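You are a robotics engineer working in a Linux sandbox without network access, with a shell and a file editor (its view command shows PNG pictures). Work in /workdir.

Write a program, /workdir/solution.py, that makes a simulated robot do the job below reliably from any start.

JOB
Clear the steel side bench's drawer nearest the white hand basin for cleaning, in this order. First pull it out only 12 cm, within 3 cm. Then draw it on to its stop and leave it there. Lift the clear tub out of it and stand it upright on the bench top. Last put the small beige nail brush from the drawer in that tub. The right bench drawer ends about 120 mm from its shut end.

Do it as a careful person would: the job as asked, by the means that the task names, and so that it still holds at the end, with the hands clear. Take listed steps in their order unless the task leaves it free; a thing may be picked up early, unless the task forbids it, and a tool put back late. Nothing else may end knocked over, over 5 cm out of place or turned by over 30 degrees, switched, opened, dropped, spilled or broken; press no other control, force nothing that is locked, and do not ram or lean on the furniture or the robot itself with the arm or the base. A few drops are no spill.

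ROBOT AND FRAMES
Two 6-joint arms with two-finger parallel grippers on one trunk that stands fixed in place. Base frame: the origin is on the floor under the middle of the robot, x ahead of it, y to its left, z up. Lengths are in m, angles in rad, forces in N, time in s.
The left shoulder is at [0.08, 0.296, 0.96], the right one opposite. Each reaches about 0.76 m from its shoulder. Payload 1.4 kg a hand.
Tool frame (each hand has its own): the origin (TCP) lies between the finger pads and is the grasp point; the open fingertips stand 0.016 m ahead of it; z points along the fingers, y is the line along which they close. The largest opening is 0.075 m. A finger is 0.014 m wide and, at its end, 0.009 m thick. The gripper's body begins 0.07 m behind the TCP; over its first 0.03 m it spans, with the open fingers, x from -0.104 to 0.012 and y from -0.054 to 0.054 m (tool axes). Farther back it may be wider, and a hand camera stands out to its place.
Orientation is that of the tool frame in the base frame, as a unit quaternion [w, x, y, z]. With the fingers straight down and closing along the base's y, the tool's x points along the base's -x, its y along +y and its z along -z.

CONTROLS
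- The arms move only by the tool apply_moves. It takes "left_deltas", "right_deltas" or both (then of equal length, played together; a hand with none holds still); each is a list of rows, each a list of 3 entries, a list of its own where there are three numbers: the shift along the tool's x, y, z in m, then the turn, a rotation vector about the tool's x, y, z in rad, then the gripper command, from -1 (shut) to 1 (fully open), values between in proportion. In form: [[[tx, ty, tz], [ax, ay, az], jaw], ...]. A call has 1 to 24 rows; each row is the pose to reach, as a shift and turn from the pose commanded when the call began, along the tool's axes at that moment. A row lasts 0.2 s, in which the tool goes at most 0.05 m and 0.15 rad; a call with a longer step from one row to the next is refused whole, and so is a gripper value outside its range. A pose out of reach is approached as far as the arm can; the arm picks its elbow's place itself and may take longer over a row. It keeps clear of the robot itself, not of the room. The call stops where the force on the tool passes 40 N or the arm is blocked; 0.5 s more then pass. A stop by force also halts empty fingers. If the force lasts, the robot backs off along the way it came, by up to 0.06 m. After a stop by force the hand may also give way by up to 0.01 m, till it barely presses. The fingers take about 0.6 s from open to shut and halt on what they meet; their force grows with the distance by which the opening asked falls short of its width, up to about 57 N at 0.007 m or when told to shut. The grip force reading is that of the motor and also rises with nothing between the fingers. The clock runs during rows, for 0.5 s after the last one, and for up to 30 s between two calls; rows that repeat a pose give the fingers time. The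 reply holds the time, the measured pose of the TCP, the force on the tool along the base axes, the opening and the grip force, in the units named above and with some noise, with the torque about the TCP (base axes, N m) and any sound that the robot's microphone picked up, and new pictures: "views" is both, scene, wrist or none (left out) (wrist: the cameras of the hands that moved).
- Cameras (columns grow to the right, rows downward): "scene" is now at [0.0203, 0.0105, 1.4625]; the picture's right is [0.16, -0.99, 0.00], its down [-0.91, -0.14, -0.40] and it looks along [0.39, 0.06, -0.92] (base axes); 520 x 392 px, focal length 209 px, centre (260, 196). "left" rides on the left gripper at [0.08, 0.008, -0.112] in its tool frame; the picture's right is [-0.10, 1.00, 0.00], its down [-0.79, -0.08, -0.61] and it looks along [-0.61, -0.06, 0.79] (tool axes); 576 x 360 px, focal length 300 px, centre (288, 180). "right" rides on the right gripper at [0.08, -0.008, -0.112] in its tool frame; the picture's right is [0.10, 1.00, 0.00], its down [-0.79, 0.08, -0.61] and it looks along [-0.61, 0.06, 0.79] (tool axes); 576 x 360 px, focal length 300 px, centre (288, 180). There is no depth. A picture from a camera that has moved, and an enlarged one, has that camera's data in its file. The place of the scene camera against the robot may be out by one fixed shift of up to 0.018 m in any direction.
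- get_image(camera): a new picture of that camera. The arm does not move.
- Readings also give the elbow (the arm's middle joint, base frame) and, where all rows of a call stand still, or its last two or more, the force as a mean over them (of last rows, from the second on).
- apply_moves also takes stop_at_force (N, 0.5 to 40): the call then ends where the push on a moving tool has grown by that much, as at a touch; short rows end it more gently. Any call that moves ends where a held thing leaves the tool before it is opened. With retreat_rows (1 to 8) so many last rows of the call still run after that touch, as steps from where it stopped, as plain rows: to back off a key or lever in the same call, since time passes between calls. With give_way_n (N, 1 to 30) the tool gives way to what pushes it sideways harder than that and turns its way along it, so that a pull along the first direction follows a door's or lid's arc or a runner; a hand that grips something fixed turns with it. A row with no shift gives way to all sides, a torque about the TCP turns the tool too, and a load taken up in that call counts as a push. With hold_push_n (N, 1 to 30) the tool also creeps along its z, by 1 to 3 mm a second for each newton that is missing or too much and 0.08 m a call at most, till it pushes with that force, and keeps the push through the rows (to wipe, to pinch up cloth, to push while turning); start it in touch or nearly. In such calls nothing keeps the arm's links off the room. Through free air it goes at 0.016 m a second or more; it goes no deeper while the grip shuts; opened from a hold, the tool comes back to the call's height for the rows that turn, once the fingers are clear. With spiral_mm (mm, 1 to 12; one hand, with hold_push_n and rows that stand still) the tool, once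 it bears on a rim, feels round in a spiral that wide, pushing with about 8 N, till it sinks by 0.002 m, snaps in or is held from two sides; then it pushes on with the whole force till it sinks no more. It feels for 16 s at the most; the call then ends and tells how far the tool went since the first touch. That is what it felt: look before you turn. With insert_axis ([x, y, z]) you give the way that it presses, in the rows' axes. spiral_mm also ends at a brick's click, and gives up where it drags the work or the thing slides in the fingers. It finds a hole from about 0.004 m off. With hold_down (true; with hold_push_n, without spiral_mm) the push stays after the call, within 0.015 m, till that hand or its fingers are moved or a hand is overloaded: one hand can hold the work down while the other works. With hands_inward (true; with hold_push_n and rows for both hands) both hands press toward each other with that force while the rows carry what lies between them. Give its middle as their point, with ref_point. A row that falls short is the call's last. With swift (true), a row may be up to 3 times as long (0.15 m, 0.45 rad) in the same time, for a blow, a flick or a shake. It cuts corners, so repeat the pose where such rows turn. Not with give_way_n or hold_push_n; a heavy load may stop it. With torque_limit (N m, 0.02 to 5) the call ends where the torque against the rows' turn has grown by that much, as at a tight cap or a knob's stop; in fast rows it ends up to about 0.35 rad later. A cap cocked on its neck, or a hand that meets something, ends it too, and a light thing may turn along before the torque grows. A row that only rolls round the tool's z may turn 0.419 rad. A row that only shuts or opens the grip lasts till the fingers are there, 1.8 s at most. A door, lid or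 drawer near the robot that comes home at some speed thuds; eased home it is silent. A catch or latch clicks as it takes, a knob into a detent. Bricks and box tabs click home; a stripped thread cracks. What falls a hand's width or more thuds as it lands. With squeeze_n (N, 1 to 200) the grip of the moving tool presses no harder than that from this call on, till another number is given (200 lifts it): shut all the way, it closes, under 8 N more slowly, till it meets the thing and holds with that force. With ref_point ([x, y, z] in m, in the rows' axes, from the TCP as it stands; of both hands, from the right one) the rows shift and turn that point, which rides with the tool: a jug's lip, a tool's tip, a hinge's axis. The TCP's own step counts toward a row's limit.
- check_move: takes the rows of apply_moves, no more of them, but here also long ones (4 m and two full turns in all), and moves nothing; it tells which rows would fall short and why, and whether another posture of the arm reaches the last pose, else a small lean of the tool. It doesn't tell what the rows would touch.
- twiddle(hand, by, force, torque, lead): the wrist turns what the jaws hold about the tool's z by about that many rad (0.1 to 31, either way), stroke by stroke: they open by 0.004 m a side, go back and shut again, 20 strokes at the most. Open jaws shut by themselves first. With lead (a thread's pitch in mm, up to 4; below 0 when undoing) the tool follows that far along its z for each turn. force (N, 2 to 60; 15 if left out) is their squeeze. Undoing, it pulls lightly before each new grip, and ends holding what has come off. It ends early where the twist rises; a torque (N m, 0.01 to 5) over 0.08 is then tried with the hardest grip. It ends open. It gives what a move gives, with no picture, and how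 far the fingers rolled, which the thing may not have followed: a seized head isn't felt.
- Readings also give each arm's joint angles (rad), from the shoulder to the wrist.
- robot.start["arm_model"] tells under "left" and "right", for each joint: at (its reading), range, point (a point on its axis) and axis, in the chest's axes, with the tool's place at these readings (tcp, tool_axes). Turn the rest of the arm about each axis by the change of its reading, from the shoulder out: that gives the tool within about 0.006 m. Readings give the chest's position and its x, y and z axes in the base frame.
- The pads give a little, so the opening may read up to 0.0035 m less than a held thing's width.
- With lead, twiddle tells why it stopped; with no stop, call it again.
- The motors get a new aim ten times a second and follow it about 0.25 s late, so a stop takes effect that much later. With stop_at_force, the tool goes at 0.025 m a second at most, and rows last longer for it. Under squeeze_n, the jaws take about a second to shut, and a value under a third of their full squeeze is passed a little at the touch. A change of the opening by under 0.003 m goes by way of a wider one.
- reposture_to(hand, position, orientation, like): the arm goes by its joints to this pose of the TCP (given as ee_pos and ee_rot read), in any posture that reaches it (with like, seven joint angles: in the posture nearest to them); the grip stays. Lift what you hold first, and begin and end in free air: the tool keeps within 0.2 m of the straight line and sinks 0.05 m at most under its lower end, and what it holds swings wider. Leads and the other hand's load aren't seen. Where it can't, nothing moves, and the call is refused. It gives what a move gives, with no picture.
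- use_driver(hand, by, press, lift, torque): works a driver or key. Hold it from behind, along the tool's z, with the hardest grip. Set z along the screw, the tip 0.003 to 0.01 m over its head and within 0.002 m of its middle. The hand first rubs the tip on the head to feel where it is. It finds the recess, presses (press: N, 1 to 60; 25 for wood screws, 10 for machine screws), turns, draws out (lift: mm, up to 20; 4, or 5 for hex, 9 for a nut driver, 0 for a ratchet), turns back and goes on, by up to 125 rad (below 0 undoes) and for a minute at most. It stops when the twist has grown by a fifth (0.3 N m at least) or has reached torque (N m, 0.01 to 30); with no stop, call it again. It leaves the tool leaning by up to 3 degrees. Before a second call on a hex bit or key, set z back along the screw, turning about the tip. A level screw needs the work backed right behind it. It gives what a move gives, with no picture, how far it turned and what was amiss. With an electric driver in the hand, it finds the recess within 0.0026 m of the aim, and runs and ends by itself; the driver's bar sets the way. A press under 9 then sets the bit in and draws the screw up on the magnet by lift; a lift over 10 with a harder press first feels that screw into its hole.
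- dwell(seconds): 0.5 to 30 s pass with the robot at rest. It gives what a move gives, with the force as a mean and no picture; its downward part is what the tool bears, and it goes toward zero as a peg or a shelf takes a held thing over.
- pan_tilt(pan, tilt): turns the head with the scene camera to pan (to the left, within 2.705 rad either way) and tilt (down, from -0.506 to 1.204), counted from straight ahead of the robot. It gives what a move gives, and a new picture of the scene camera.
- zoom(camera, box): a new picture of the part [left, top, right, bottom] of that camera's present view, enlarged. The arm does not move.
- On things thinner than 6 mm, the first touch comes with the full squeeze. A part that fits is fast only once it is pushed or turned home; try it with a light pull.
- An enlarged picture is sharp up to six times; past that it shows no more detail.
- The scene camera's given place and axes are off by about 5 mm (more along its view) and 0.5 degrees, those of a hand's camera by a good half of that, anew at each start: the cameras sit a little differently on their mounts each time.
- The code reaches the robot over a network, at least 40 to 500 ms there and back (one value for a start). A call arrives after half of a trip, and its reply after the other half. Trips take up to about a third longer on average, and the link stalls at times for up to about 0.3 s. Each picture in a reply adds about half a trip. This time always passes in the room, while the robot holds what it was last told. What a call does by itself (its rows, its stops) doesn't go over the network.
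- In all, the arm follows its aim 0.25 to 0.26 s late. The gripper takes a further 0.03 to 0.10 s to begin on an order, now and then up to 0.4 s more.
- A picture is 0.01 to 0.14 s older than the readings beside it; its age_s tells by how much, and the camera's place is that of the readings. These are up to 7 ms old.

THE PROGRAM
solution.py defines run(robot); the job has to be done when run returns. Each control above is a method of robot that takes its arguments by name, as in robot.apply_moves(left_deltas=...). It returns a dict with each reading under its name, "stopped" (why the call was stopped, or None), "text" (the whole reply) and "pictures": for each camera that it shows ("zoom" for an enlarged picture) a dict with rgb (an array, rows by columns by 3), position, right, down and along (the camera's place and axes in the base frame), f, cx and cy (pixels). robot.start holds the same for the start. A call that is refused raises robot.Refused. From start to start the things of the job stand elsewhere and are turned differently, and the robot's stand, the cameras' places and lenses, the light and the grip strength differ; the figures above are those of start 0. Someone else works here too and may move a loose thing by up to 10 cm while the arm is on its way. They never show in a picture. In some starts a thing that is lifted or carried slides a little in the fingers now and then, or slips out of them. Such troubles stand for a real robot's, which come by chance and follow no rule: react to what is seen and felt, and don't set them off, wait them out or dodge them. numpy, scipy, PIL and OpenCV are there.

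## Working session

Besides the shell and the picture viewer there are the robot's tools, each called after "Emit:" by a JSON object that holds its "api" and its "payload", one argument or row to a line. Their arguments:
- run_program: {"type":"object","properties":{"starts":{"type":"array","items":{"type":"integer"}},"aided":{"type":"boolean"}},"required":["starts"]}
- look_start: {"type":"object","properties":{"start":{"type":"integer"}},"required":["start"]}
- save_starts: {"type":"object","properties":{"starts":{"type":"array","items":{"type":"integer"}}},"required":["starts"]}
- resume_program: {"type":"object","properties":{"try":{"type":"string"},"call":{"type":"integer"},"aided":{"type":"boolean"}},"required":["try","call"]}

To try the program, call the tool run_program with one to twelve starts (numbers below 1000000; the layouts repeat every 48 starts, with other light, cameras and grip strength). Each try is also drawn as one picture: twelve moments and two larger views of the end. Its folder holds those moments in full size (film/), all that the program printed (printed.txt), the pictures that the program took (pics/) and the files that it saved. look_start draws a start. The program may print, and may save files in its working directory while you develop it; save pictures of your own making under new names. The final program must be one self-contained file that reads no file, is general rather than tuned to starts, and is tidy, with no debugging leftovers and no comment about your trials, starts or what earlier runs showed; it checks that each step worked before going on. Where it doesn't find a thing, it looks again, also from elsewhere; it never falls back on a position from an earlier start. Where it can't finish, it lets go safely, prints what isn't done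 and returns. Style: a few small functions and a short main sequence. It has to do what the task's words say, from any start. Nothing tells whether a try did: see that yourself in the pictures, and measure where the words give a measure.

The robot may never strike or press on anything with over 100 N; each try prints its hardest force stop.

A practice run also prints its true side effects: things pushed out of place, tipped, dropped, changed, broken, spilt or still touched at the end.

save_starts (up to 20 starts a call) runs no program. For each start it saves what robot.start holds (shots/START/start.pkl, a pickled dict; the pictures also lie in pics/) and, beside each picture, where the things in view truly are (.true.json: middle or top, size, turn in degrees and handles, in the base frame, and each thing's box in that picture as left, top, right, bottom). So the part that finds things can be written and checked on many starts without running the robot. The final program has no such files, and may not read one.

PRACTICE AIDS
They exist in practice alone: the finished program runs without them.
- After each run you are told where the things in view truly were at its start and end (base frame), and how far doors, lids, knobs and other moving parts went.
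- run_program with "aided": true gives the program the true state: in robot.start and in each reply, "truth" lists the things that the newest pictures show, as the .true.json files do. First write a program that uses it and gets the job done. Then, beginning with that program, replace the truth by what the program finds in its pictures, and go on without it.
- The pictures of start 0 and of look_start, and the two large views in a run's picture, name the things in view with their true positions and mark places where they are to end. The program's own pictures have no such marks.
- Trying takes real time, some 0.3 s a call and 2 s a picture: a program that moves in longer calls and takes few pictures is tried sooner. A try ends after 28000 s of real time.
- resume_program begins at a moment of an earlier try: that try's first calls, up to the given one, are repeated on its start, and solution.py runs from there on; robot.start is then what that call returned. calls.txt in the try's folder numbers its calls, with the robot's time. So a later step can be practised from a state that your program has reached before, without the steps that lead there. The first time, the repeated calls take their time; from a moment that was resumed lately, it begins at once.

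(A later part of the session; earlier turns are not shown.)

```bash
cd /workdir; cat src/a_base.py src/b_chain.py
```

```text
"""Open the side bench's right drawer in two pulls, stand its tub on the bench, put its nail brush in the tub.

Places are given in the bench's frame: u along its front to the right, v into it, z up from the floor,
with the origin under the handle of the shut drawer. Every picture is first matched to the bench's
edges, which corrects the camera's pose and, for a hand's camera, the pose that the arm reports.
"""
from collections import namedtuple
from contextlib import suppress

import cv2
import numpy as np
from scipy.spatial.transform import Rotation

U, V, UP = np.eye(3)
RANDOM = np.random.default_rng(0)

TOP, APRON, EDGE, FACE, END = 0.860, 0.820, 0.012, 0.035, 0.239
HANDLE, FLOOR, WALL, PANEL = 0.747, 0.682, 0.785, 0.816
FIRST_PULL, TRAVEL = 0.12, 0.36
TUB = np.array([0.088, 0.081])
TUB_HEIGHT, TUB_CORNER, FLANGE, DRAFT = 0.100, 0.035, 0.014, 0.010
BRUSH = np.array([0.0475, 0.018])
BRUSH_HEIGHT = 0.034


class Failed(Exception):
    """A step that could not be completed."""


def require(condition, complaint):
    if not condition:
        raise Failed(complaint)


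# ---------------------------------------------------------------- geometry

def norm(x):
    return np.linalg.norm(x, axis=-1)


def unit(x):
    return x / np.maximum(norm(x), 1e-9)[..., None]


def dot(a, b):
    return (a * b).sum(-1)


def turn(vector):
    vector = np.asarray(vector, float)
    return Rotation.from_rotvec(vector.reshape(-1, 3)).as_matrix().reshape(vector.shape + (3,))


def turn_of(matrix):
    return Rotation.from_matrix(matrix.reshape(-1, 3, 3)).as_rotvec().reshape(matrix.shape[:-1])


def about(axis, angle):
    return turn(np.multiply.outer(angle, axis))


def apply(matrix, vector):
    return (matrix @ np.asarray(vector)[..., None])[..., 0]


def stack(*columns):
    return np.stack(np.broadcast_arrays(*columns), -1)


def grid(*axes):
    return np.stack(np.meshgrid(*axes, indexing="ij"), -1).reshape(-1, len(axes))


def wrap(angle, period=2 * np.pi):
    return (angle + period / 2) % period - period / 2


class Pose:
    """A place and axes, or a batch of them."""

    def __init__(self, place=(0, 0, 0), axes=np.eye(3)):
        self.place, self.axes = np.asarray(place, float), axes

    def __matmul__(self, other):
        return Pose(self.place + apply(self.axes, other.place), self.axes @ other.axes)

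    def __add__(self, shift):
        return Pose(self.place + shift, self.axes)

    def __getitem__(self, index):
        return Pose(self.place[index], self.axes[index])

    def inverse(self):
        axes = self.axes.swapaxes(-1, -2)
        return Pose(-apply(axes, self.place), axes)

    def back(self, distance):
        return self + -distance * self.axes[..., 2]

    def points(self, local):
        return self.place[..., None, :] + local @ self.axes.swapaxes(-1, -2)

    def offset(self, other):
        """The shift and the turn that lead to the other pose."""
        return other.place - self.place, turn_of(other.axes @ self.axes.swapaxes(-1, -2))

    def moved(self, shift, twist):
        return Pose(self.place + shift, turn(twist) @ self.axes)

    def line(self, other, parts):
        """Poses at these fractions of the straight way to the other pose."""
        shift, twist = np.broadcast_arrays(*self.offset(other))
        return self.moved(np.multiply.outer(parts, shift), np.multiply.outer(parts, twist))


def outline(half, corner, count):
    """Points and outward normals round a rectangle with rounded corners."""
    quarter = [(half[0], y, 0.0) for y in np.linspace(0, half[1] - corner, count)[:-1]]
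    for angle in np.linspace(0, np.pi / 2, count):
        quarter.append((*(half - corner + corner * np.array([np.cos(angle), np.sin(angle)])), angle))
    quarter += [(x, half[1], np.pi / 2) for x in np.linspace(half[0] - corner, 0, count)[1:]]
    x, y, angle = np.array(quarter).T
    flips = grid([1, -1], [1, -1], [0])[:, None]
    return (stack(x, y, 0) * flips).reshape(-1, 3), (stack(np.cos(angle), np.sin(angle), 0) * flips).reshape(-1, 3)


def search(cost, ranges, count=2000):
    """The least cost for parameters within these ranges, and those parameters."""
    low, high = np.array(ranges, float).T
    tried = RANDOM.uniform(low, high, (count, len(low)))
    for spread in (0.15, 0.1, 0.06, 0.035, 0.02, 0.01):
        best = tried[np.argsort(cost(*tried.T))[:25]]
        near = np.repeat(best, count // 100, 0)
        tried = np.r_[best, np.clip(near + RANDOM.normal(size=near.shape) * spread * (high - low), low, high)]
    costs = cost(*tried.T)
    return costs.min(), tried[costs.argmin()]


RIM = outline(TUB, TUB_CORNER, 4)[0] + TUB_HEIGHT * UP
SHELL = np.r_[outline(TUB - FLANGE, 0.028, 4)[0] + TUB_HEIGHT * UP, outline(TUB - FLANGE - DRAFT, 0.028, 4)[0]]


# ---------------------------------------------------------------- pictures and the bench's edges

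class View:
    """A picture with its camera's place and axes."""

    def __init__(self, picture, frame=Pose()):
        self.rgb = np.ascontiguousarray(picture["rgb"])
        self.focal, self.centre = picture["f"], np.array([picture["cx"], picture["cy"]]) - 0.5
        axes = Rotation.from_matrix(stack(picture["right"], picture["down"], picture["along"])).as_matrix()
        self.place, self.axes = (np.array(picture["position"]) - frame.place) @ frame.axes, frame.axes.T @ axes
        self.seen = np.ones(self.rgb.shape[:2], np.uint8)

    def pixel(self, points):
        local = (points - self.place) @ self.axes
        return self.centre + self.focal * local[..., :2] / np.maximum(local[..., 2:], 1e-3)

    def ray(self, pixels):
        flat = (pixels - self.centre) / self.focal
        return unit(stack(flat[..., 0], flat[..., 1], 1.0) @ self.axes.T)

    def hide(self, centres, radii):
        """Marks what lies behind these balls as unseen."""
        depths = (centres - self.place) @ self.axes[:, 2]
        for pixel, radius, depth in zip(self.pixel(centres), radii, depths):
            if depth > 0.03:
                cv2.circle(self.seen, pixel.astype(int).tolist(), int(self.focal * radius / depth), 0, -1)

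    def segments(self, shortest):
        """The rays through both ends of each straight edge, and the edges' lengths in pixels."""
        grey = cv2.createCLAHE(3.0, (4, 4)).apply(cv2.cvtColor(self.rgb, cv2.COLOR_RGB2GRAY))
        found = cv2.createLineSegmentDetector().detect(grey)[0]
        ends = np.zeros((0, 2, 2)) if found is None else found.reshape(-1, 2, 2).astype(float)
        lengths = norm(ends[:, 0] - ends[:, 1])
        column, row = np.clip(ends.mean(1), 0, np.array(grey.shape[::-1]) - 1).astype(int).T
        keep = (lengths > shortest) & (self.seen[row, column] > 0)
        return self.ray(ends[keep]), lengths[keep]

    def plan(self, low, high, z, cell):
        """The picture redrawn on the level plane at z: cell centres, colours, and which cells were seen."""
        u, v = np.meshgrid(np.arange(low[0], high[0], cell), np.arange(low[1], high[1], cell))
        points = stack(u, v, z)
        pixels = self.pixel(points).astype(np.float32)
        blur = 0.4 * cell * self.focal / norm(points.mean((0, 1)) - self.place)
        colours = cv2.remap(cv2.GaussianBlur(self.rgb, (0, 0), max(blur, 0.4)), pixels, None, cv2.INTER_LINEAR)
        return points, colours.astype(np.float32), cv2.remap(self.seen, pixels, None, cv2.INTER_NEAREST) > 0


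def solids(out):
    """The bench and its drawer as boxes: the top, the case, then the drawer's front, floor and two sides."""
    face = FACE - out
    return np.array([[(-2, EDGE, APRON), (END, 0.63, TOP)], [(-2, FACE, 0.653), (-0.2, 0.63, TOP)],
                     [(-0.2, face, 0.663), (0.2, face + 0.011, PANEL)], [(-0.186, face, 0.674), (0.186, 0.63, FLOOR)],
                     [(-0.186, face, 0.674), (-0.178, 0.63, WALL)], [(0.178, face, 0.674), (0.186, 0.63, WALL)]])


def in_sight(eye, points, out):
    """Which points the bench and its drawer do not hide from a place."""
    sight, clear = points - eye + 1e-9, np.ones(points.shape[:-1], bool)
    for low, high in solids(out):
        first, second = (low + 0.002 - eye) / sight, (high - 0.002 - eye) / sight
        enters, leaves = np.minimum(first, second).max(-1), np.maximum(first, second).min(-1)
        clear &= (enters > leaves) | (enters > 1 - 0.004 / norm(sight)) | (leaves < 0)
    return clear


def front_edges(eye, out):
    """The edges of the drawer's front and handle."""
    face, bar = FACE - out, np.array([0, -out, HANDLE])
    edges = [[(-0.2, face, 0.663), (0.2, face, 0.663)]] + [[(u, face, 0.663), (u, face, PANEL)] for u in (-0.199, 0.199)]
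    edges += [[(-0.2, v, PANEL), (0.2, v, PANEL)] for v in (face, face + 0.011) if out > 0.05]
    return edges + [[bar + side - 0.055 * U, bar + side + 0.055 * U]
                    for side in np.outer([-0.005, 0.005], unit(np.cross(U, bar - eye)))]


def visible_edges(eye, out):
    """The parts of the bench's and the drawer's straight edges that show from a place."""
    edges = [[(-0.9, v, z), (END, v, z)] for v, z in ((EDGE, TOP), (EDGE, APRON), (0.033, 0.653))]
    edges += [[(u, v, 0.25), (u, v, z)] for u, v, z in ((END, EDGE, APRON), (0.2, 0.014, APRON), (0.2, 0.054, 0.64))]
    edges += [[(-0.6, FACE, 0.663), (-0.2, FACE, 0.663)], [(-0.205, FACE, 0.663), (-0.205, FACE, PANEL)],
              [(-0.9, 0.041, TOP), (0.208, 0.041, TOP)], [(0.208, 0.041, TOP), (0.208, 0.62, TOP)], [(END, EDGE, TOP), (END, 0.62, TOP)]]
    if out > 0.05:
        back = FACE + 0.016 - out
        edges += [[(side * u, back, z), (side * u, 0.1, z)] for u, z in ((0.183, WALL), (0.178, FLOOR), (0.184, 0.674)) for side in (-1, 1)]
        edges += [[(-0.178, back, z), (0.178, back, z)] for z in (FLOOR, WALL)]
        edges += [[(u, back, FLOOR), (u, back, WALL)] for u in (-0.178, 0.178)]
    lines = np.linspace(*np.array(edges + front_edges(eye, out)).swapaxes(0, 1), 40, axis=1)
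    return np.array([line[shows][[0, -1]] for line, shows in zip(lines, in_sight(eye, lines, out)) if shows.sum() > 5])


def agreement(rays, edges, places, angle, metres):
    """How well each segment lies on each edge, seen from each camera place: (places, edges, segments), 0 to 1."""
    first, last = (unit(edges[:, end] - places[:, None]).astype(np.float32) for end in (0, 1))
    rays = rays.astype(np.float32)
    normals, middles = unit(np.cross(first, last)), rays.mean(1).T
    within = (np.cross(normals, first) @ middles > 0) & (np.cross(last, normals) @ middles > 0)
    off = np.maximum(np.abs(normals @ rays[:, 0].T), np.abs(normals @ rays[:, 1].T))
    slack = angle + metres / norm(np.cross(edges[:, 0] - places.mean(0), unit(edges[:, 1] - edges[:, 0])))
    return within * np.maximum(0, 1 - (off / slack[:, None].astype(np.float32)) ** 2)


def support(rays, lengths, edges, places, angle, metres):
    """How much of the edges the picture shows from each camera place."""
    square = np.abs(unit(np.cross(rays[:, 0], rays[:, 1]))).min(1) < 0.04
    parts = np.array_split(places, 1 + len(places) // 500)
    covered = np.concatenate([agreement(rays[square], edges, part, angle, metres) @ lengths[square] for part in parts])
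    return np.sqrt(covered).sum(1)


def squareness(rays, lengths, turns):
    """How much of the segments runs along the frame's axes after each of these turns of the camera."""
    off = np.abs(unit(np.cross(rays[:, 0], rays[:, 1])) @ turn(-turns))
    off = np.minimum(np.minimum(off[..., 0], off[..., 1]), off[..., 2])
    return np.maximum(0, 1 - (off / 0.025) ** 2) @ lengths


def lever(axes, pivots, point):
    """The shift of a point and the turn that come of small turns about these axes and of a shift."""
    return np.block([[np.cross(axes, point - pivots).T, np.eye(3)], [axes.T, np.zeros((3, 3))]])


class Match:
    """One picture's segments against the edges; the camera's error acts on its pose through a lever matrix."""

    def __init__(self, view, edges, effect):
        self.view, self.edges, self.shift, self.twist = view, edges, effect[:3], effect[3:]
        self.rays, self.lengths = view.segments(25)

    def solve(self, prior, spread):
        """The best error near a prior one: its support in the picture, the error and its covariance."""
        if len(self.rays) < 6:
            return 0.0, prior, spread
        steps = grid(*[np.linspace(-3, 3, 15)] * 3)
        steps = steps[norm(steps) < 3.3]
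        tried = prior + steps @ self._span(self.twist, spread)
        error = tried[squareness(self.rays, self.lengths, tried @ self.twist.T).argmax()]
        for _ in range(4):
            error, left = self._refine(error, prior, spread, [self._directions])
        tried = error + steps @ self._span(self.shift, left)
        error = tried[(self._support(error, tried, 0.0035) - 1.5 * dot(steps, steps)).argmax()]
        for _ in range(5):
            error, left = self._refine(error, prior, spread, [self._directions, self._offsets])
        return self._support(error, error[None], 0.0015)[0], error, left

    @staticmethod
    def _span(effect, spread):
        return np.linalg.solve(np.linalg.cholesky(effect @ spread @ effect.T), effect @ spread)

    def _turned(self, error):
        return self.rays @ turn(self.twist @ error).T

    def _support(self, error, tried, metres):
        places = self.view.place + tried @ self.shift.T
        return support(self._turned(error), self.lengths, self.edges, places, 2 / self.view.focal, metres)

    def _refine(self, error, prior, spread, terms):
        off, slope, weight = (np.concatenate(part) for part in zip(*(term(error) for term in terms)))
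        left = np.linalg.inv(np.linalg.inv(spread) + slope.T @ (slope * weight[:, None]))
        return error - left @ (slope.T @ (weight * off) + np.linalg.solve(spread, error - prior)), left

    def _directions(self, error):
        rays = self._turned(error)
        normals = unit(np.cross(rays[:, 0], rays[:, 1]))
        along = np.eye(3)[np.abs(normals).argmin(1)]
        off = dot(normals, along)
        return off, np.cross(normals, along) @ self.twist, (self.lengths / 0.8 / (1 + (off / 0.008) ** 2)) ** 2

    def _offsets(self, error):
        rays, place = self._turned(error), self.view.place + self.shift @ error
        fit = agreement(rays, self.edges, place[None], 3 / self.view.focal, 0.0025)[0]
        edge, segment = np.nonzero((fit > 0) & (fit == fit.max(0)))
        direction, middle = unit(self.edges[edge, 1] - self.edges[edge, 0]), unit(rays[segment].mean(1))
        normals = np.cross(self.edges[edge, 0] - place, direction)
        sight = middle * (norm(normals) / norm(np.cross(middle, direction)))[:, None]
        normals, share = unit(normals), fit[edge, segment] * self.lengths[segment]
        weight = share / (60 + np.bincount(edge, share, len(self.edges))[edge]) / 0.0015 ** 2
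        return dot(normals, sight), normals @ self.shift + np.cross(sight, normals) @ self.twist, weight


class Correction:
    """Running estimate of a camera's error: small turns about given axes, then a shift."""

    def __init__(self, degrees, metres, drift):
        self.first = np.diag(np.square(np.r_[np.radians(degrees), [metres] * 3]))
        self.drift = drift ** 2 * self.first
        self.error, self.spread = np.zeros(len(self.first)), self.first

    def register(self, view, axes, pivots, out):
        """Moves the view's camera to where the edges fit, and returns how much of them the picture shows."""
        match = Match(view, visible_edges(view.place, out), lever(axes, pivots, view.place))
        held, afresh = match.solve(self.error, self.spread + self.drift), match.solve(0 * self.error, self.first)
        shown, error, spread = afresh if afresh[0] > max(1.15 * held[0], 95) else held
        if shown > 25:
            self.error, self.spread = error, spread
        view.place, view.axes = view.place + match.shift @ self.error, turn(match.twist @ self.error) @ view.axes
        return shown


def bench_in(view):
    """How well the picture shows the bench with its drawer shut, and the bench's frame in the view's frame."""
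    rays, lengths = view.segments(15)
    if len(rays) < 6:
        return 0.0, Pose()
    yaws = np.radians(np.arange(0, 90, 0.5))
    yaw = yaws[squareness(rays, lengths, stack(0, 0, yaws)).argmax()]
    best = 0.0, Pose()
    for axes in about(UP, -yaw + np.arange(4) * np.pi / 2):
        places = grid(np.arange(-1.1, 0.4, 0.008), np.arange(-0.9, -0.25, 0.008), [view.place[2]])
        places = places[unit(HANDLE * UP - places) @ (view.axes[:, 2] @ axes) > 0.7]
        if len(places):
            score = support(rays @ axes, lengths, visible_edges(places.mean(0), 0.0), places, 0.012, 0.0)
            if score.max() > best[0]:
                best = score.max(), Pose(view.place - axes @ places[score.argmax()], axes)
    return best


# ---------------------------------------------------------------- kinematics

class Chain:
    """One arm's six joints, in the bench's frame: a turret, three pitch joints, the wrist's yaw and its roll."""

    def __init__(self, model, chest):
        self.live = [i for i, axis in enumerate(model["axis"]) if any(axis)]
        self.at, self.limits = np.array(model["at"])[self.live], np.array(model["range"])[self.live]
        self.axes = apply(chest.axes, unit(np.array(model["axis"])[self.live]))
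        self.pivots = chest.points(np.array(model["point"])[self.live])
        self.tool = chest @ Pose(model["tcp"], Rotation.from_matrix(np.array(model["tool_axes"]).T).as_matrix())
        side, ahead, fingers = self.axes[1], np.cross(self.axes[1], UP), self.tool.axes[:, 2]
        wrist = self.pivots[5] + self.axes[5] * dot(self.pivots[4] - self.pivots[5], self.axes[5])
        self.wrist = (wrist - self.tool.place) @ self.tool.axes
        self.shoulder = np.array([dot(self.pivots[1] - self.pivots[0], ahead), self.pivots[1, 2]])
        self.links = norm(np.cross(np.diff([*self.pivots[1:4], wrist], axis=0), side))
        self.signs = np.sign([self.axes[0, 2], 1, 1, 1, np.cross(self.axes[4], fingers) @ side, self.axes[5] @ fingers])
        self.zero = self._angles(self.tool.place, self.tool.axes)[0]

    def forward(self, joints):
        """The tool's pose, and each joint's axis and pivot."""
        link, axes, pivots = Pose(), [], []
        for i, (axis, pivot) in enumerate(zip(self.axes, self.pivots)):
            axes.append(link.axes @ axis)
            pivots.append(link.place + link.axes @ pivot)
            step = about(axis, joints[..., i] - self.at[i])
            link = link @ Pose(pivot - step @ pivot, step)
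        return link @ self.tool, np.stack(np.broadcast_arrays(*axes)), np.stack(np.broadcast_arrays(*pivots))

    def inverse(self, pose):
        """The joint angles for a pose, the reach to spare in metres, and points along the arm."""
        angles, spare, bones = self._angles(pose.place, pose.axes)
        middle = self.limits.mean(1)
        return middle + wrap(self.at + self.signs * (angles - self.zero) - middle), spare, bones

    def _angles(self, place, axes):
        upper, fore, hand = self.links
        wrist = place + axes @ self.wrist
        ahead = unit((wrist - self.pivots[0]) * [1, 1, 0])
        side, fingers = np.cross(UP, ahead), axes[..., 2]
        yaw = np.arcsin(np.clip(dot(fingers, side), -1, 1))
        link = unit(fingers - np.sin(yaw)[..., None] * side)
        level = np.cos(yaw)[..., None] * side - np.sin(yaw)[..., None] * link
        shoulder = self.pivots[0] * [1, 1, 0] + self.shoulder[0] * ahead + self.shoulder[1] * UP
        chord = wrist - hand * link - shoulder
        span = norm(chord)
        bend = np.arccos(np.clip((span ** 2 - upper ** 2 - fore ** 2) / (2 * upper * fore), -1, 1))
        lift = np.arctan2(dot(chord, ahead), chord[..., 2]) - np.arctan2(fore * np.sin(bend), upper + fore * np.cos(bend))
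        pitch = np.arctan2(dot(link, ahead), link[..., 2]) - lift - bend
        roll = np.arctan2(dot(axes[..., 0], level), dot(axes[..., 1], level))
        elbow = shoulder + upper * (np.sin(lift)[..., None] * ahead + np.cos(lift)[..., None] * UP)
        bones = np.stack([wrist, *(elbow + part * (shoulder + chord - elbow) for part in (1, 0.75, 0.5, 0.25, 0))], -2)
        return stack(np.arctan2(ahead[..., 1], ahead[..., 0]), lift, bend, pitch, yaw, roll), upper + fore - span, bones
```

```bash
cd /workdir; cat src/c_find.py src/d_arm.py
```

```text
# ---------------------------------------------------------------- finding the things

def edge_layers(image, seen, contrast, blur=1.0):
    """For each cell, the way in which the image brightens, shortened below this contrast, and whether it was seen."""
    seen = cv2.erode(seen.astype(np.float32), np.ones((5, 5)))
    slopes = np.dstack(np.gradient(cv2.GaussianBlur(image, (0, 0), blur))[::-1])
    return np.dstack([slopes * (seen / (contrast + norm(slopes)))[..., None], seen])


def fit_outline(points, layers, contour, normals):
    """Slides and turns a contour over a plan: how well its seen part lies on edges, and its pose there."""
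    cell, best = points[0, 1, 0] - points[0, 0, 0], (-1.0, Pose())
    reach, inset = int(norm(contour).max() / cell) + 2, int(0.8 * norm(contour).min() / cell)
    inner = np.s_[inset:-inset, inset:-inset]
    for axes in about(UP, np.radians(np.arange(0, 180, 3))):
        kernel = np.zeros((2 * reach + 1, 2 * reach + 1, 3), np.float32)
        column, row, _ = (np.rint(contour @ axes.T / cell).astype(int) + reach).T
        np.add.at(kernel, (row, column), (UP - normals @ axes.T) / len(contour))
        along_u, along_v, share = (cv2.filter2D(layers[..., i], -1, kernel[..., i], borderType=cv2.BORDER_CONSTANT) for i in range(3))
        score = ((along_u + along_v) / np.sqrt(np.maximum(share, 0.4)))[inner]
        if score.max() > best[0]:
            best = score.max(), Pose(points[inner].reshape(-1, 3)[score.argmax()], axes)
    return best


def level_plan(view, floor, height):
    """The plan of the open drawer or of the bench top's right part, at a height above its floor."""
    low, high = ((-0.185, -0.315), (0.185, 0.12)) if floor < WALL else ((-0.3, -0.05), (0.26, 0.45))
    points, colours, seen = view.plan(low, high, floor + height, 0.002)
    return points, colours, seen & in_sight(view.place, points, TRAVEL)


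def tub_in(view, floor):
    """The upright tub on this floor, by its pale flange: the score and the pose of its foot."""
    height = TUB_HEIGHT - 0.004
    points, colours, seen = level_plan(view, floor, height)
    outer, normals = outline(TUB, TUB_CORNER, 14)
    layers = edge_layers(np.log(colours.mean(2) + 10), seen, 0.02)
    score, rim = fit_outline(points, layers, np.r_[outer, outer - FLANGE * normals], np.r_[normals, -normals])
    return score, rim + -height * UP


def trace_round(pixels, layers):
    """Lengths round the convex outline of each set of pixels: on edges that brighten inward, seen, and in all."""
    pixels, compass = pixels.astype(np.float32), about(UP, np.arange(24) * np.pi / 12)[:, :2, 0].astype(np.float32)
    corners = np.take_along_axis(pixels, (pixels @ compass.T).argmax(-2)[..., None], -2)
    sides = np.roll(corners, -1, -2) - corners
    right, down, seen = np.mean([cv2.remap(layers, corners + part * sides, None, cv2.INTER_LINEAR).T
                                 for part in (0.1, 0.3, 0.5, 0.7, 0.9)], 0)
    x, y = sides.T
    return np.sum([x * down - y * right, seen * np.hypot(x, y), np.hypot(x, y)], 1)


def fallen_tub_in(views):
    """The tub on its side in the drawer, by the outlines of its flange and body in several pictures: score and pose."""
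    layers = [sum(edge_layers(np.log(view.rgb.mean(2) + 10), view.seen, contrast, blur) * share
                  for contrast, blur, share in ((0.008, 1.5, 0.7), (0.007, 5, 0.3))) for view in views]

    def pose(u, v, heading, roll):
        axes = about(UP, heading) @ about(U, 1.36) @ about(UP, roll)
        return Pose(stack(u, v, FLOOR - (axes[..., 2, :] @ RIM.T).min(-1)), axes)

    def cost(*values):
        parts = [pose(*values).points(part) for part in (RIM, SHELL)]
        fit, seen, length = sum(trace_round(view.pixel(part), layer) for view, layer in zip(views, layers) for part in parts)
        return -fit / np.sqrt(length * np.maximum(seen, 0.4 * length))

    least, values = search(cost, [(-0.17, 0.17), (-0.3, 0.05), (-3.3, 3.3), (-0.2, 3.3)], 30000)
    return -least, pose(*values)


def woodiness(colours, seen):
    """How near each cell's colour is to pale wood, 0 to 1, allowing for the camera's colour cast."""
    balanced = (colours + 5) / np.median(colours[seen] + 5, 0) if seen.any() else colours + 5
    red, green, blue = np.moveaxis(balanced / balanced.sum(2, keepdims=True), 2, 0)
    return np.clip((red - blue - 0.05) / 0.08, 0, 1) * (green > blue) * (red - green > 0.12 * (red - blue))


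def brush_in(view, floor):
    """The brush on this floor, by its wooden back: the score and the pose of its foot."""
    height = BRUSH_HEIGHT - 0.004
    points, colours, seen = level_plan(view, floor, height)
    wood = cv2.GaussianBlur(woodiness(colours, seen).astype(np.float32), (0, 0), 1.0)
    score, back = fit_outline(points, edge_layers(wood, seen, 0.08), *outline(BRUSH, 0.012, 8))
    return score, back + -height * UP


def drawer_in(view):
    """How well the picture shows the front of the drawer standing out, and how far it does."""
    rays, lengths = view.segments(25)
    outs = np.arange(0.052, TRAVEL + 0.02, 0.002)
    fronts = np.array(front_edges(view.place, TRAVEL))
    shown = support(rays, lengths, fronts, view.place - np.outer(TRAVEL - outs, V), 2.5 / view.focal, 0.0)
    return shown.max(), outs[shown.argmax()]


class Clutter:
    """What stands on the bench top: everything there that is not plain steel."""

    CELL, LOW, HIGH, HEIGHT = 0.004, (-0.62, -0.1), (0.36, 0.62), 0.10

    def __init__(self, view):
        points, colours, seen = view.plan(self.LOW, self.HIGH, TOP, self.CELL)
        smooth = cv2.GaussianBlur(np.log(colours + 10), (0, 0), 1.0)
        rough = np.hypot(*np.gradient(smooth, axis=(0, 1))).max(2) > 0.018
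        sheet = (points[..., 1] > 0.056) & (points[..., 0] < 0.19)
        plain = cv2.morphologyEx((sheet & seen & ~rough).astype(np.uint8), cv2.MORPH_OPEN, self._disc(0.02))
        labels = cv2.connectedComponents(plain)[1]
        main = np.bincount(labels[(points[..., 0] > -0.2) & (points[..., 1] < 0.25)], minlength=2)[1:].argmax() + 1
        covered = cv2.morphologyEx((sheet & (labels != main)).astype(np.uint8), cv2.MORPH_OPEN, self._disc(0.008))
        scales = (view.place[2] - TOP) / (view.place[2] - TOP - np.linspace(0, self.HEIGHT, 12))
        tall = cv2.dilate(covered, self._disc(0.03)) & self._scaled(covered, view.place, scales[-1])
        behind = np.max([self._scaled(tall, view.place, 1 / scale) for scale in scales], 0)
        self.taken = tall | (covered & (1 - cv2.dilate(behind, self._disc(0.008))))
        self.room = self.CELL * (cv2.distanceTransform(1 - self.taken, cv2.DIST_L2, 5)
                                 - cv2.distanceTransform(self.taken, cv2.DIST_L2, 5))

    def _disc(self, radius):
        return cv2.getStructuringElement(cv2.MORPH_ELLIPSE, (2 * round(radius / self.CELL) + 1,) * 2)

    def _scaled(self, mask, eye, scale):
        column, row = (1 - scale) * (eye[:2] - self.LOW) / self.CELL
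        return cv2.warpAffine(mask, np.array([[scale, 0, column], [0, scale, row]]), mask.shape[::-1],
                              flags=cv2.INTER_NEAREST | cv2.WARP_INVERSE_MAP)

    def gap(self, points):
        cells = np.clip((points[..., :2] - self.LOW) / self.CELL, 0, np.array(self.room.shape[::-1]) - 1).astype(int)
        return np.maximum(self.room[cells[..., 1], cells[..., 0]], points[..., 2] - TOP - self.HEIGHT - 0.01)


# ---------------------------------------------------------------- what must not touch

def hand_balls(opening):
    """Balls that fill a hand, as rows of centre and radius in the tool's frame."""
    finger = [(0, 0.011, 0.006), (-0.002, -0.003, 0.007), (-0.002, -0.02, 0.009), (-0.018, -0.010, 0.007),
              (-0.036, -0.024, 0.009), (-0.004, -0.04, 0.011), (-0.03, -0.045, 0.012), (-0.058, -0.038, 0.011),
              (-0.083, -0.053, 0.012), (-0.002, -0.066, 0.013), (-0.045, -0.068, 0.013), (-0.088, -0.07, 0.013)]
    balls = [(x, side * (opening / 2 + radius), z, radius) for x, z, radius in finger for side in (-1, 1)]
    balls += [(x, y, -0.075, 0.014) for x in (-0.09, -0.002) for y in (-0.028, 0, 0.028)]
    balls += [(-0.044, 0, -0.1, 0.034), (-0.044, 0, -0.135, 0.034), (0.04, 0, -0.1, 0.014), (0.085, 0, -0.12, 0.026)]
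    return np.array(balls)


def box_gap(points, low, high):
    beyond = [np.maximum(low[i] - points[..., i], points[..., i] - high[i]) for i in range(3)]
    outside = np.sqrt(sum(np.maximum(part, 0) ** 2 for part in beyond))
    return outside + np.minimum(np.maximum(np.maximum(beyond[0], beyond[1]), beyond[2]), 0)


def beyond_flange(local):
    """How far points in the tub's frame lie outside its outline, seen from above."""
    corner = np.abs(local[..., :2]) - TUB + TUB_CORNER
    return norm(np.maximum(corner, 0)) + np.minimum(corner.max(-1), 0) - TUB_CORNER


def tub_gap(points, tub):
    local = tub.inverse().points(points)
    outside, above = beyond_flange(local), local[..., 2] - TUB_HEIGHT
    wall = np.hypot(outside + FLANGE - DRAFT * np.minimum(above, 0) / TUB_HEIGHT, np.maximum(above, 0))
    return np.minimum(wall, np.hypot(np.maximum(np.abs(outside + FLANGE / 2) - FLANGE / 2, 0), above))


class Room:
    """What is known of the surroundings: the drawer's travel, the things on the bench top, the tub's pose."""

    def __init__(self, bench):
        self.bench, self.out, self.clutter, self.tub = bench, 0.0, None, None

    def gap(self, points, **changes):
        """The distance from each point to the nearest obstacle, with the drawer's travel or the tub changed if given."""
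        face, tub = FACE - changes.get("out", self.out), changes.get("tub", self.tub)
        top, _, front, floor, *sides = solids(FACE - face)
        boxes = [top + [-0.003 * V, 0.12 * UP * (self.clutter is None)], front, floor - 0.016 * UP, *sides,
                 ((-2, FACE, 0), (END, 1, TOP - 0.02)), ((-0.47, -0.006, 0.74), (-0.34, 1, 0.76)), ((END + 0.2, -2, 0), (2, 2, 2))]
        gaps = [box_gap(points, *box) for box in boxes]
        gaps += [box_gap(self.bench.points(points), (-0.3, -corner[1], 0), corner) for corner in ((0.16, 0.4, 0.89), (0.12, 0.36, 1.04))]
        if "out" not in changes:
            gaps.append(box_gap(points, (-0.065, face - 0.043, HANDLE - 0.006), (0.065, face, HANDLE + 0.006)))
        if self.clutter:
            gaps.append(self.clutter.gap(points))
        if tub:
            gaps.append(tub_gap(points, tub) + 0.006)
        return np.min(gaps, 0)


def shortfall(value, wish):
    """A cost: none where the value meets the wish, 5 where it is zero, and steeply more below."""
    return 5 * np.maximum(0, 1 - value / wish) ** 3


# ---------------------------------------------------------------- the robot

class Arm:
    """One arm, moved by true poses in the bench's frame."""

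    REST = np.array([-0.5, -0.5, 2.1, 0.5, np.pi / 2, 0])
    RADII = np.array([0.05, 0.05, 0.04, 0.04, 0.04, 0.05])

    def __init__(self, robot, side, room):
        self.robot, self.side, self.room, self.base = robot, side, room, room.bench.inverse()
        self.chain = Chain(robot.start["arm_model"][side], self.base @ Pose(robot.start["chest position"]))
        self.correction = Correction([0.7, 1.0, 1.0, 3.5, 2, 4], 0.008, 0.2)
        self._read(robot.start)
        self.aim, self.opening, self.opened = self.reading, 0.075, 0.075
        self.trail, self.sag, self.load = None, 0.0, np.zeros((0, 4))

    @property
    def pose(self):
        return self.reading.moved(*self._error(self.reading))

    def bearing(self, point):
        offset = point - self.chain.pivots[0]
        return np.arctan2(offset[..., 1], offset[..., 0])

    def distance(self, point):
        return norm((point - self.chain.pivots[0])[..., :2])

    @property
    def busy(self):
        """Whether the fingers are shut or the hand is down among things."""
        return self.opening == 0 or self.pose.place[2] < TOP + 0.12

    def balls(self, pose, balls):
        """The centres and radii of these balls on the tool and of those that fill the arm."""
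        centres = np.concatenate([pose.points(balls[:, :3]), self.chain.inverse(pose)[2]], -2)
        return centres, np.r_[balls[:, 3], self.RADII]

    def cost(self, pose, balls, wish=0.02, **changes):
        """How far each pose falls short of being well within reach and clear of the room."""
        joints, spare, _ = self.chain.inverse(pose + -self.correction.error[6:])
        joints = joints - self.correction.error[:6]
        play = np.minimum(joints - self.chain.limits[:, 0], self.chain.limits[:, 1] - joints).min(-1)
        centres, radii = self.balls(pose, balls)
        clearance = (self.room.gap(centres.astype(np.float32), **changes) - radii).min(-1)
        return shortfall(clearance, wish) + shortfall(spare, 0.025) + shortfall(play, 0.2)

    def look(self):
        """A picture from the hand, matched to the bench; this also corrects the arm's pose."""
        view = View(self.robot.get_image(camera=self.side)["pictures"][self.side], self.room.bench)
        balls = np.r_[hand_balls(self.width)[:-2], self.load]
        view.hide(self.reading.points(balls[:, :3]), 1.3 * balls[:, 3])
        self.correction.register(view, *self.chain.forward(self.joints)[1:], self.room.out)
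        return view

    def move(self, target, step=0.012, within=None):
        """Goes straight to a pose and, if a tolerance is given, makes up for the joints' trailing."""
        for _ in range(4):
            self._glide(self.aim.moved(*self.reading.offset(self._reading_at(target))), step)
            if within is None or norm(self.pose.place - target.place) < within:
                return
            lag = self.aim.place - self.reading.place - self.sag * UP
            require(norm(lag) < 0.02 + self.sag, "the hand met something on its way")

    def settle(self, target):
        """Goes softly to a pose without making up for anything, so that what the hand bears comes to rest."""
        self._glide(self._reading_at(target), 0.01)

    def travel(self, target):
        """Goes to a pose by the joints, on a bow that keeps clear of the room and, with a load, near the straight way."""
        first, last = self.chain.inverse(self.aim)[0], self.chain.inverse(self._reading_at(target))[0]
        balls, start = np.r_[hand_balls(max(self.width, self.opening)), self.load], self.pose

        def path(bow, count):
            parts = np.linspace(0, 1, count + 1)[1:].reshape((-1,) + (1,) * bow.ndim)
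            return first + parts * (last - first) + np.sin(np.pi * parts) * bow

        def cost(*bow):
            poses = self.chain.forward(path(stack(*bow), 14) + self.correction.error[:6])[0] + self.correction.error[6:]
            aside = norm(np.cross(poses.place - start.place, unit(target.place - start.place))).max(0)
            return self.cost(poses[:-1], balls, 0.05).sum(0) + norm(stack(*bow)) + 8 * len(self.load) * aside

        bow = search(cost, [(-0.7, 0.7)] * 6, 400)[1]
        fine = self.chain.forward(path(bow, 100))[0]
        shifts, twists = fine[:-1].offset(fine[1:])
        count = 2 + int(100 * max(norm(shifts).max() / 0.035, norm(twists).max() / 0.11))
        self._play(self.chain.forward(path(bow, count))[0])

    def rest(self):
        """Goes out of the way, and commands that pose outright: rows that fell short leave the robot's aim elsewhere."""
        if norm(self.joints - self.REST) > 0.3:
            self.travel(self.chain.forward(self.REST)[0])
            aim = self.room.bench @ self.aim
            with suppress(self.robot.Refused):
                self._read(self.robot.reposture_to(hand=self.side, position=aim.place.tolist(), like=self.posture,
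                                                   orientation=np.roll(Rotation.from_matrix(aim.axes).as_quat(), 1).tolist()))

    def take(self, least, most, what):
        """Shuts the fingers on something of about this width."""
        self.opened = self.opening
        self._grip(0.0)
        require(least < self.width < most, f"the fingers missed {what}")

    def lift(self, sag):
        """Takes up what the fingers hold, allowing for the arm's sag, and keeps the way from here."""
        self.trail, self.sag = [], sag
        self._glide(self.aim + (sag + 0.014) * UP, 0.012)

    def release(self, opening):
        """Eases off, then opens the fingers."""
        self.trail, self.sag, self.load = None, 0.0, self.load[:0]
        self._glide(self.reading, 0.012)
        self._grip(opening)

    def let_go(self):
        """Takes back what it still carries, the way it came, and withdraws from whatever it is at."""
        trail, self.trail = self.trail, None
        for part in reversed(trail if trail and self.width > 0.001 else []):
            self._glide(part[-1], 0.012)
            self._play(part[::-1])
        self.release(self.opening or self.opened)
        self.move(hover(self.pose))

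    def _grip(self, opening):
        self.opening = opening
        self._play(self.aim.line(self.aim, np.zeros(5)))

    def _glide(self, aim, step):
        shift, twist = self.aim.offset(aim)
        count = 1 + int(1.5 * max(norm(shift) / step, norm(twist) / (4 * step)))
        self._play(self.aim.line(aim, (1 - np.cos(np.linspace(0, np.pi, count + 1)[1:])) / 2))

    def _error(self, reading):
        _, axes, pivots = self.chain.forward(self.chain.inverse(reading)[0])
        return np.split(lever(axes, pivots, reading.place) @ self.correction.error, 2)

    def _reading_at(self, target):
        reading = target
        for _ in range(3):
            reading = target.moved(*np.negative(self._error(reading)))
        return reading

    def _read(self, reply):
        axes = Rotation.from_quat(np.roll(reply[self.side + "_ee_rot"], -1)).as_matrix()
        self.reading = self.base @ Pose(reply[self.side + "_ee_pos"], axes)
        self.posture, self.width = list(reply[self.side + "_joint angles"]), reply[self.side + "_width"]
        self.joints = np.array(self.posture)[self.chain.live]

    def _play(self, poses):
        jaw = float(np.clip(self.opening / 0.0375 - 1, -1, 1))
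        for first in range(0, len(poses.place), 24):
            part = poses[first:first + 24]
            steps = self.aim.inverse() @ part
            rows = [[shift, twist, jaw] for shift, twist in zip(steps.place.tolist(), turn_of(steps.axes).tolist())]
            reply = self.robot.apply_moves(**{self.side + "_deltas": rows})
            self._read(reply)
            self.aim = self.reading if reply["stopped"] else part[-1]
            require(not reply["stopped"], f"the {self.side} arm was stopped ({reply['stopped']})")
            if self.trail is not None:
                self.trail.append(part)


class Head:
    """The scene camera, turned to the drawer and left there."""

    def __init__(self, robot):
        self.robot, self.picture = robot, robot.start["pictures"]["scene"]
        self.correction = Correction([0.6] * 3, 0.012, 0.03)

    def find_bench(self):
        """The bench's frame in the base frame."""
        for pan in (None, 0.0, 0.5, -0.5, 1.0, -1.0):
            if pan is not None:
                self._turn(pan, 0.8)
            shown, bench = bench_in(View(self.picture))
            if shown > 40:
                x, y, z = bench.place + HANDLE * UP - self.picture["position"]
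                self._turn(np.arctan2(y, x), min(np.arctan2(-z, np.hypot(x, y)), 1.2))
                picture = self._enlarged(bench, HANDLE * UP, 0.36)
                shown, bench = bench_in(View(picture))
                view = View(picture, bench)
                if shown > 80 and self._register(view, 0.0) > 60:
                    bench = bench @ Pose(-self.correction.error[3:] * [1, 1, 0])
                    self.correction.error[3:5] = 0
                    return bench
        raise Failed("the bench and its drawer were not found")

    def look(self, room, arms, point, radius):
        """An enlarged picture round a point, matched to the bench, with the arms marked as hiding what lies behind."""
        view = View(self._enlarged(room.bench, point, radius), room.bench)
        self._register(view, room.out)
        for arm in arms:
            centres, radii = arm.balls(arm.pose, np.r_[hand_balls(arm.width), arm.load])
            view.hide(centres, radii + 0.008)
        return view

    def _turn(self, pan, tilt):
        self.picture = self.robot.pan_tilt(pan=float(pan), tilt=float(tilt))["pictures"]["scene"]

    def _register(self, view, out):
        return self.correction.register(view, np.eye(3), np.tile(view.place, (3, 1)), out)

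    def _enlarged(self, bench, point, radius):
        wide = View(self.picture, bench)
        size = np.array(wide.rgb.shape[1::-1])
        half = size / 2 * min(1, 2 * wide.focal * radius / norm(point - wide.place) / size[0])
        centre = np.clip(wide.pixel(point), half, size - half)
        box = np.r_[centre - half, centre + half].astype(int).tolist()
        return self.robot.zoom(camera="scene", box=box)["pictures"]["zoom"]
```

```bash
cd /workdir; cat src/e_plan.py
```

```text
# ---------------------------------------------------------------- choosing the grasps

DOWNWARD = np.diag([-1.0, 1.0, -1.0])
HANDLE_OPENING, TUB_OPENING, FLANGE_OPENING, BRUSH_OPENING, RELEASE_OPENING, DRAG_OPENING = 0.04, 0.055, 0.04, 0.06, 0.05, 0.004
BRUSH_CORE = stack(np.linspace(-0.032, 0.032, 5), 0, BRUSH_HEIGHT / 2)

Plan = namedtuple("Plan", "cost arm values")


def pointing(yaw, tilt, lean=0.0):
    """Tool axes with the fingers down, tilted toward the heading yaw and leant across it."""
    return about(UP, yaw) @ about(U, lean) @ about(V, -tilt) @ DOWNWARD


def standing(u, v, z, yaw):
    return Pose(stack(u, v, z), about(UP, yaw))


def hover(grasp):
    return grasp.back(0.06) + 0.05 * UP


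def raised(pose):
    return pose + np.maximum(TOP + 0.07 - pose.place[..., 2:], 0) * UP


def way_cost(arm, first, last, count, balls, wish=0.02, **changes):
    return arm.cost(first.line(last, np.linspace(0, 1, count)), balls, wish, **changes).max(0)


def best_of(arms, cost, ranges, count=2000):
    """The arm and the parameters that cost least."""
    found = [(arm, *search(lambda *values: cost(arm, *values), ranges, count)) for arm in arms]
    return min((Plan(least, arm, values) for arm, least, values in found), key=lambda plan: plan.cost)


def safe(plan, what):
    require(plan.cost < 20, f"there is no safe way to {what}")
    return plan.arm, plan.values


def plan_pull(arms, first, last):
    """The arm, and its grasp on the shut drawer's handle, for a pull between two travels."""
    def grasp(pitch, yaw, along):
        axes = about(U, np.pi / 2 - pitch) @ about(V, yaw) @ DOWNWARD
        return Pose(stack(along, 0, HANDLE), axes).back(0.006)

    def cost(arm, pitch, yaw, along):
        held, balls = grasp(pitch, yaw, along), hand_balls(HANDLE_OPENING)[2:]
        start, end = held + -first * V, held + -(last + 0.015) * V
        return (way_cost(arm, start.back(0.1), start, 3, balls, out=first) + arm.cost(start.back(0.1), balls, out=first)
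                + way_cost(arm, end, end.back(0.035), 2, balls, out=last)
                + (pitch - 0.44) ** 2 + yaw ** 2 + 10 * np.abs(along) + 0.5 * (arm.side == "left"))

    arm, values = safe(best_of(arms, cost, [(0.2, 0.8), (-0.7, 0.7), (-0.022, 0.022)], 800), "pull the drawer")
    return arm, grasp(*values)


def plan_survey(arm, point):
    """A pose from which the hand's camera looks down on a point, past the fingers."""
    def pose(heading, tilt, distance):
        return Pose(point, pointing(arm.bearing(point) + heading, tilt)) @ Pose(stack(0.35 * distance - 0.08, 0, 0.112 - distance))

    def cost(heading, tilt, distance):
        return (arm.cost(pose(heading, tilt, distance), hand_balls(0.075), 0.06)
                + heading ** 2 + (tilt - 0.2) ** 2 + 3 * np.abs(distance - 0.33))

    return pose(*search(cost, [(-0.8, 0.8), (-0.2, 0.9), (0.25, 0.5)], 400)[1])


def wall_grasp(wall, tilt, depth, aside=0.0):
    """A pinch on or beside the middle of a wall, in the tub's frame: four headings, each with a left and a right wall."""
    quarter, side = np.floor(wall) % 4, np.where(wall < 4, 1, -1)
    across = np.where(quarter % 2, TUB[0], TUB[1]) - FLANGE / 2
    along = aside + depth * (np.tan(tilt) - 1 / np.tan(tilt + 0.585)) / 2
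    return Pose(axes=about(UP, quarter * np.pi / 2)) @ Pose(stack(along, side * across, TUB_HEIGHT - depth), pointing(0.0, tilt))


def tub_way(tub, held, goal, tip):
    """The tub's poses on its way: clear of the bench top's edge, up, over its goal, and down on one edge of its foot."""
    reach = tub.points(RIM)[..., 1]
    shift = np.maximum(FACE - TRAVEL + 0.035 - reach.min(-1), 0) - np.maximum(reach.max(-1) - EDGE + 0.025, 0)
    free = tub + stack(0, shift * (tub.place[..., 2] < WALL), 0.014)
    down = goal @ Pose(stack(0, 0, 0.06 * np.abs(np.sin(tip))), turn(-stack(tip) * held.axes[..., 1]))
    lift = np.where(goal.place[..., 2] < WALL, 0.02, 0.045)
    return free, free + stack(0, 0, goal.place[..., 2] + lift - free.place[..., 2]), down + stack(0, 0, lift), down


def carry_cost(arm, tub, grip, goal, tip):
    """The cost of taking the tub with this grip, carrying it to a goal and letting it go there."""
    held, opened, shut = wall_grasp(*grip), hand_balls(TUB_OPENING), hand_balls(FLANGE)
    free, high, over, down = tub_way(tub, held, goal, tip)
    rims = high.line(over, np.linspace(0.4, 1, 3)).points(RIM)
    rims[-1], rims[..., 2] = goal.points(RIM), goal.place[..., 2:] + TUB_HEIGHT
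    return (way_cost(arm, hover(tub @ held), tub @ held, 3, opened, tub=tub)
            + np.maximum(arm.cost(free @ held, shut, tub=None), way_cost(arm, high @ held, over @ held, 4, shut, tub=None))
            + way_cost(arm, down @ held, hover(down @ held), 3, opened, tub=goal)
            + shortfall(arm.room.gap(rims, tub=None).min((0, -1)), 0.045) + 40 * (0.035 - grip[2]) + 5 * tip ** 2)


def crowding(room, tub, brush):
    """The cost of standing the tub so near the drawer's walls and the brush."""
    spare = beyond_flange(tub.inverse().points(brush.points(BRUSH_CORE))).min(-1) if brush else 1.0
    return shortfall(spare, 0.025) + shortfall(room.gap(tub.points(RIM), tub=None).min(-1), 0.025)


def plan_tub(arms, tub, brush):
    """The arm, its grasp and the tub's way: to the bench top or, where that is too far, first along the drawer."""
    grips = [(0, 7.999), (0, 1.1), (0.014, 0.035)]
    on_top = [(-0.25, 0.03), (0.07, 0.25), (-1.2, 1.2), (-0.3, 0.45)]
    in_drawer = [(-0.09, 0.09), (-0.22, -0.07), (-1, 1)]

    def goal(arm, wall, u, v, heading):
        return standing(u, v, TOP, arm.bearing(stack(u, v, TOP)) + heading - np.floor(wall) * np.pi / 2)

    def direct(arm, start, *values):
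        grip, (u, v, heading, tip) = values[:3], values[3:]
        nearest = np.min([other.distance(stack(u, v, TOP)) for other in arms], 0)
        return (carry_cost(arm, start, grip, goal(arm, grip[0], u, v, heading), tip)
                + shortfall(v - 0.045, 0.09) + 4 * (nearest - 0.6))

    def spot(arm, u, v, heading):
        return standing(u, v, FLOOR, arm.bearing(stack(u, v, FLOOR)) + heading)

    def later(arm, u, v, heading, side, *values):
        stage = spot(arm, u, v, heading)
        return direct(arm, stage, 4.0 * (side > 0), *values) + crowding(arm.room, stage, brush)

    def staged(arm, u, v, heading, quarter, *grip):
        stage = spot(second.arm, u, v, heading + np.floor(quarter) * np.pi / 2)
        now = carry_cost(arm, tub, grip, stage, 0 * u) + 10 * np.abs(grip[3])
        return np.hypot(now, later(second.arm, u, v, heading, *second.values[3:]))

    best = best_of(arms, lambda arm, *values: direct(arm, tub, *values), grips + on_top, 3000)
    if best.cost > 2 and tub.place[2] < WALL:
        second = best_of(arms, later, in_drawer + [(-1, 1)] + grips[1:] + on_top, 3000)
        first = best_of(arms, staged, in_drawer + [(0, 3.999)] + grips + [(-0.03, 0.01)], 4000)
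        if first.cost + 0.7 < best.cost:
            arm, (u, v, heading, quarter, *grip) = safe(first, "move the tub")
            return arm, wall_grasp(*grip), TUB_OPENING, spot(second.arm, u, v, heading + np.floor(quarter) * np.pi / 2), 0.0
    arm, values = safe(best, "move the tub")
    return arm, wall_grasp(*values[:3]), TUB_OPENING, goal(arm, values[0], *values[3:6]), values[6]


def plan_righting(arms, tub, brush):
    """The arm, its pinch on the top of the fallen tub's flange, and a pose from which the tub sinks onto its foot."""
    upward = unit(tub.axes[2] * [1, 1, 0])
    ridge, heel = np.cross(UP, upward), -upward * (SHELL[len(RIM):] @ upward).max()
    top = Pose(TUB_HEIGHT * UP + upward * ((RIM @ upward).max() + 0.008), stack(ridge, UP, upward))

    def grasp(side, tilt):
        return top @ Pose(stack(0 * tilt, 0, 0), pointing(np.pi * (side > 0), tilt))

    def tipped(u, v, yaw, angle):
        axes = about(UP, yaw) @ tub.axes @ about(ridge, angle)
        return Pose(stack(u, v, FLOOR) - axes @ heel, axes)

    def cost(arm, side, tilt, *spot):
        held, down, balls = grasp(side, tilt), tipped(*spot, 0.7), hand_balls(FLANGE_OPENING)
        way = (tub + 0.045 * UP).line(down + 0.045 * UP, np.linspace(0.3, 1, 4)).points(np.r_[RIM, SHELL[len(RIM):]][::2])
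        return (sum(way_cost(arm, pose @ held, hover(pose @ held), 3, balls, tub=None) for pose in (tub, down))
                + shortfall(arm.room.gap(way, tub=None).min((0, -1)), 0.025) + crowding(arm.room, tipped(*spot, 1.36), brush)
                + 5 * tilt ** 2 + 0.3 * spot[2] ** 2)

    arm, values = safe(best_of(arms, cost, [(-1, 1), (-0.6, 0.6), (-0.15, 0.15), (-0.28, -0.02), (-1.5, 1.5)]), "right the tub")
    return arm, grasp(*values[:2]), FLANGE_OPENING, tipped(*values[2:], 0.7)


def brush_balls(held):
    """Balls that fill the brush, in the frame of the tool that holds it so."""
    return np.c_[held.inverse().points(BRUSH_CORE), np.full(len(BRUSH_CORE), 0.019)]


def plan_release(arm, load, tub):
    """The plan, with a pose in the tub's frame, that holds the brush lowest over the tub's floor."""
    balls = np.r_[hand_balls(RELEASE_OPENING), load]

    def pose(yaw, tilt, lean, x, y, z):
        axes = pointing(yaw, tilt, lean)
        return Pose(stack(x, y, z) - axes @ load[:, :3].mean(0), axes)

    def cost(arm, *values):
        local = pose(*values)
        brush = local.points(load[:, :3])
        return (way_cost(arm, tub @ local, tub @ local + 0.08 * UP, 4, balls, tub=tub)
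                + shortfall(-beyond_flange(brush).max(-1) - FLANGE - 0.015, 0.025)
                + shortfall(brush[..., 2].min(-1) - 0.019, 0.012) + 25 * (values[5] - 0.03) + 0.3 * values[2] ** 2)

    ranges = [(-np.pi, np.pi), (-0.3, 1.5), (-0.6, 0.6), (-0.04, 0.04), (-0.04, 0.04), (0.025, 0.13)]
    plan = best_of([arm], cost, ranges, 3000)
    return plan._replace(values=pose(*plan.values))


def plan_drag(arms, brush, shift):
    """The plan, with a pose in the brush's frame, that has the fingertips just over its back to drag it so far."""
    def touch(yaw, tilt, lean):
        return Pose((0, 0, BRUSH_HEIGHT + 0.008), pointing(yaw, tilt, lean)).back(0.016)

    def cost(arm, yaw, tilt, lean):
        over, balls = brush @ touch(yaw, tilt, lean), hand_balls(DRAG_OPENING)
        return way_cost(arm, hover(over), over, 4, balls) + arm.cost(over + shift, balls) + 2 * (tilt ** 2 + lean ** 2)

    plan = best_of(arms, cost, [(-np.pi, np.pi), (-0.6, 0.8), (-0.5, 0.5)])
    return plan._replace(values=touch(*plan.values))


def plan_brush(arms, brush, tub, limit):
    """The arm and its grasp across the brush or, where that costs over the limit, a drag clear of the drawer's walls."""
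    def grasp(side, skew, tilt, lean, along, height):
        return standing(0, 0, 0, np.pi * (side > 0)) @ Pose(stack(along, 0, height + 0.015 * np.abs(lean)), pointing(skew, tilt, lean))

    def cost(arm, side, skew, tilt, lean, along, height):
        held, balls = brush @ grasp(side, skew, tilt, lean, along, height), hand_balls(BRUSH_OPENING)
        end = np.clip(0.3 * (arm.distance(tub.place) - 0.6), 0, 0.025)
        return (way_cost(arm, hover(held), held, 4, balls) + way_cost(arm, hover(held), raised(hover(held)), 3, balls)
                + 8 * skew ** 2 + 0.3 * tilt ** 2 + 3 * lean ** 2 + 600 * (along - end) ** 2 + 40 * (height - 0.022))

    ranges = [(-1, 1), (-0.3, 0.3), (-0.6, 1.0), (-0.5, 0.5), (-0.033, 0.033), (0.022, 0.032)]
    plans = [best_of([arm], cost, ranges, 3000) for arm in arms]
    totals = [plan.cost + plan_release(plan.arm, brush_balls(grasp(*plan.values)), tub).cost for plan in plans]
    best, inward = plans[np.argmin(totals)], np.clip(brush.place, (-0.085, -0.21, 0), (0.085, -0.1, 1)) - brush.place
    if best.cost > limit and brush.place[2] < WALL and norm(inward) > 0.015:
        return *safe(plan_drag(arms, brush, inward), "drag the brush"), DRAG_OPENING, inward
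    arm, values = safe(best, "take the brush")
    return arm, grasp(*values), BRUSH_OPENING, None
```

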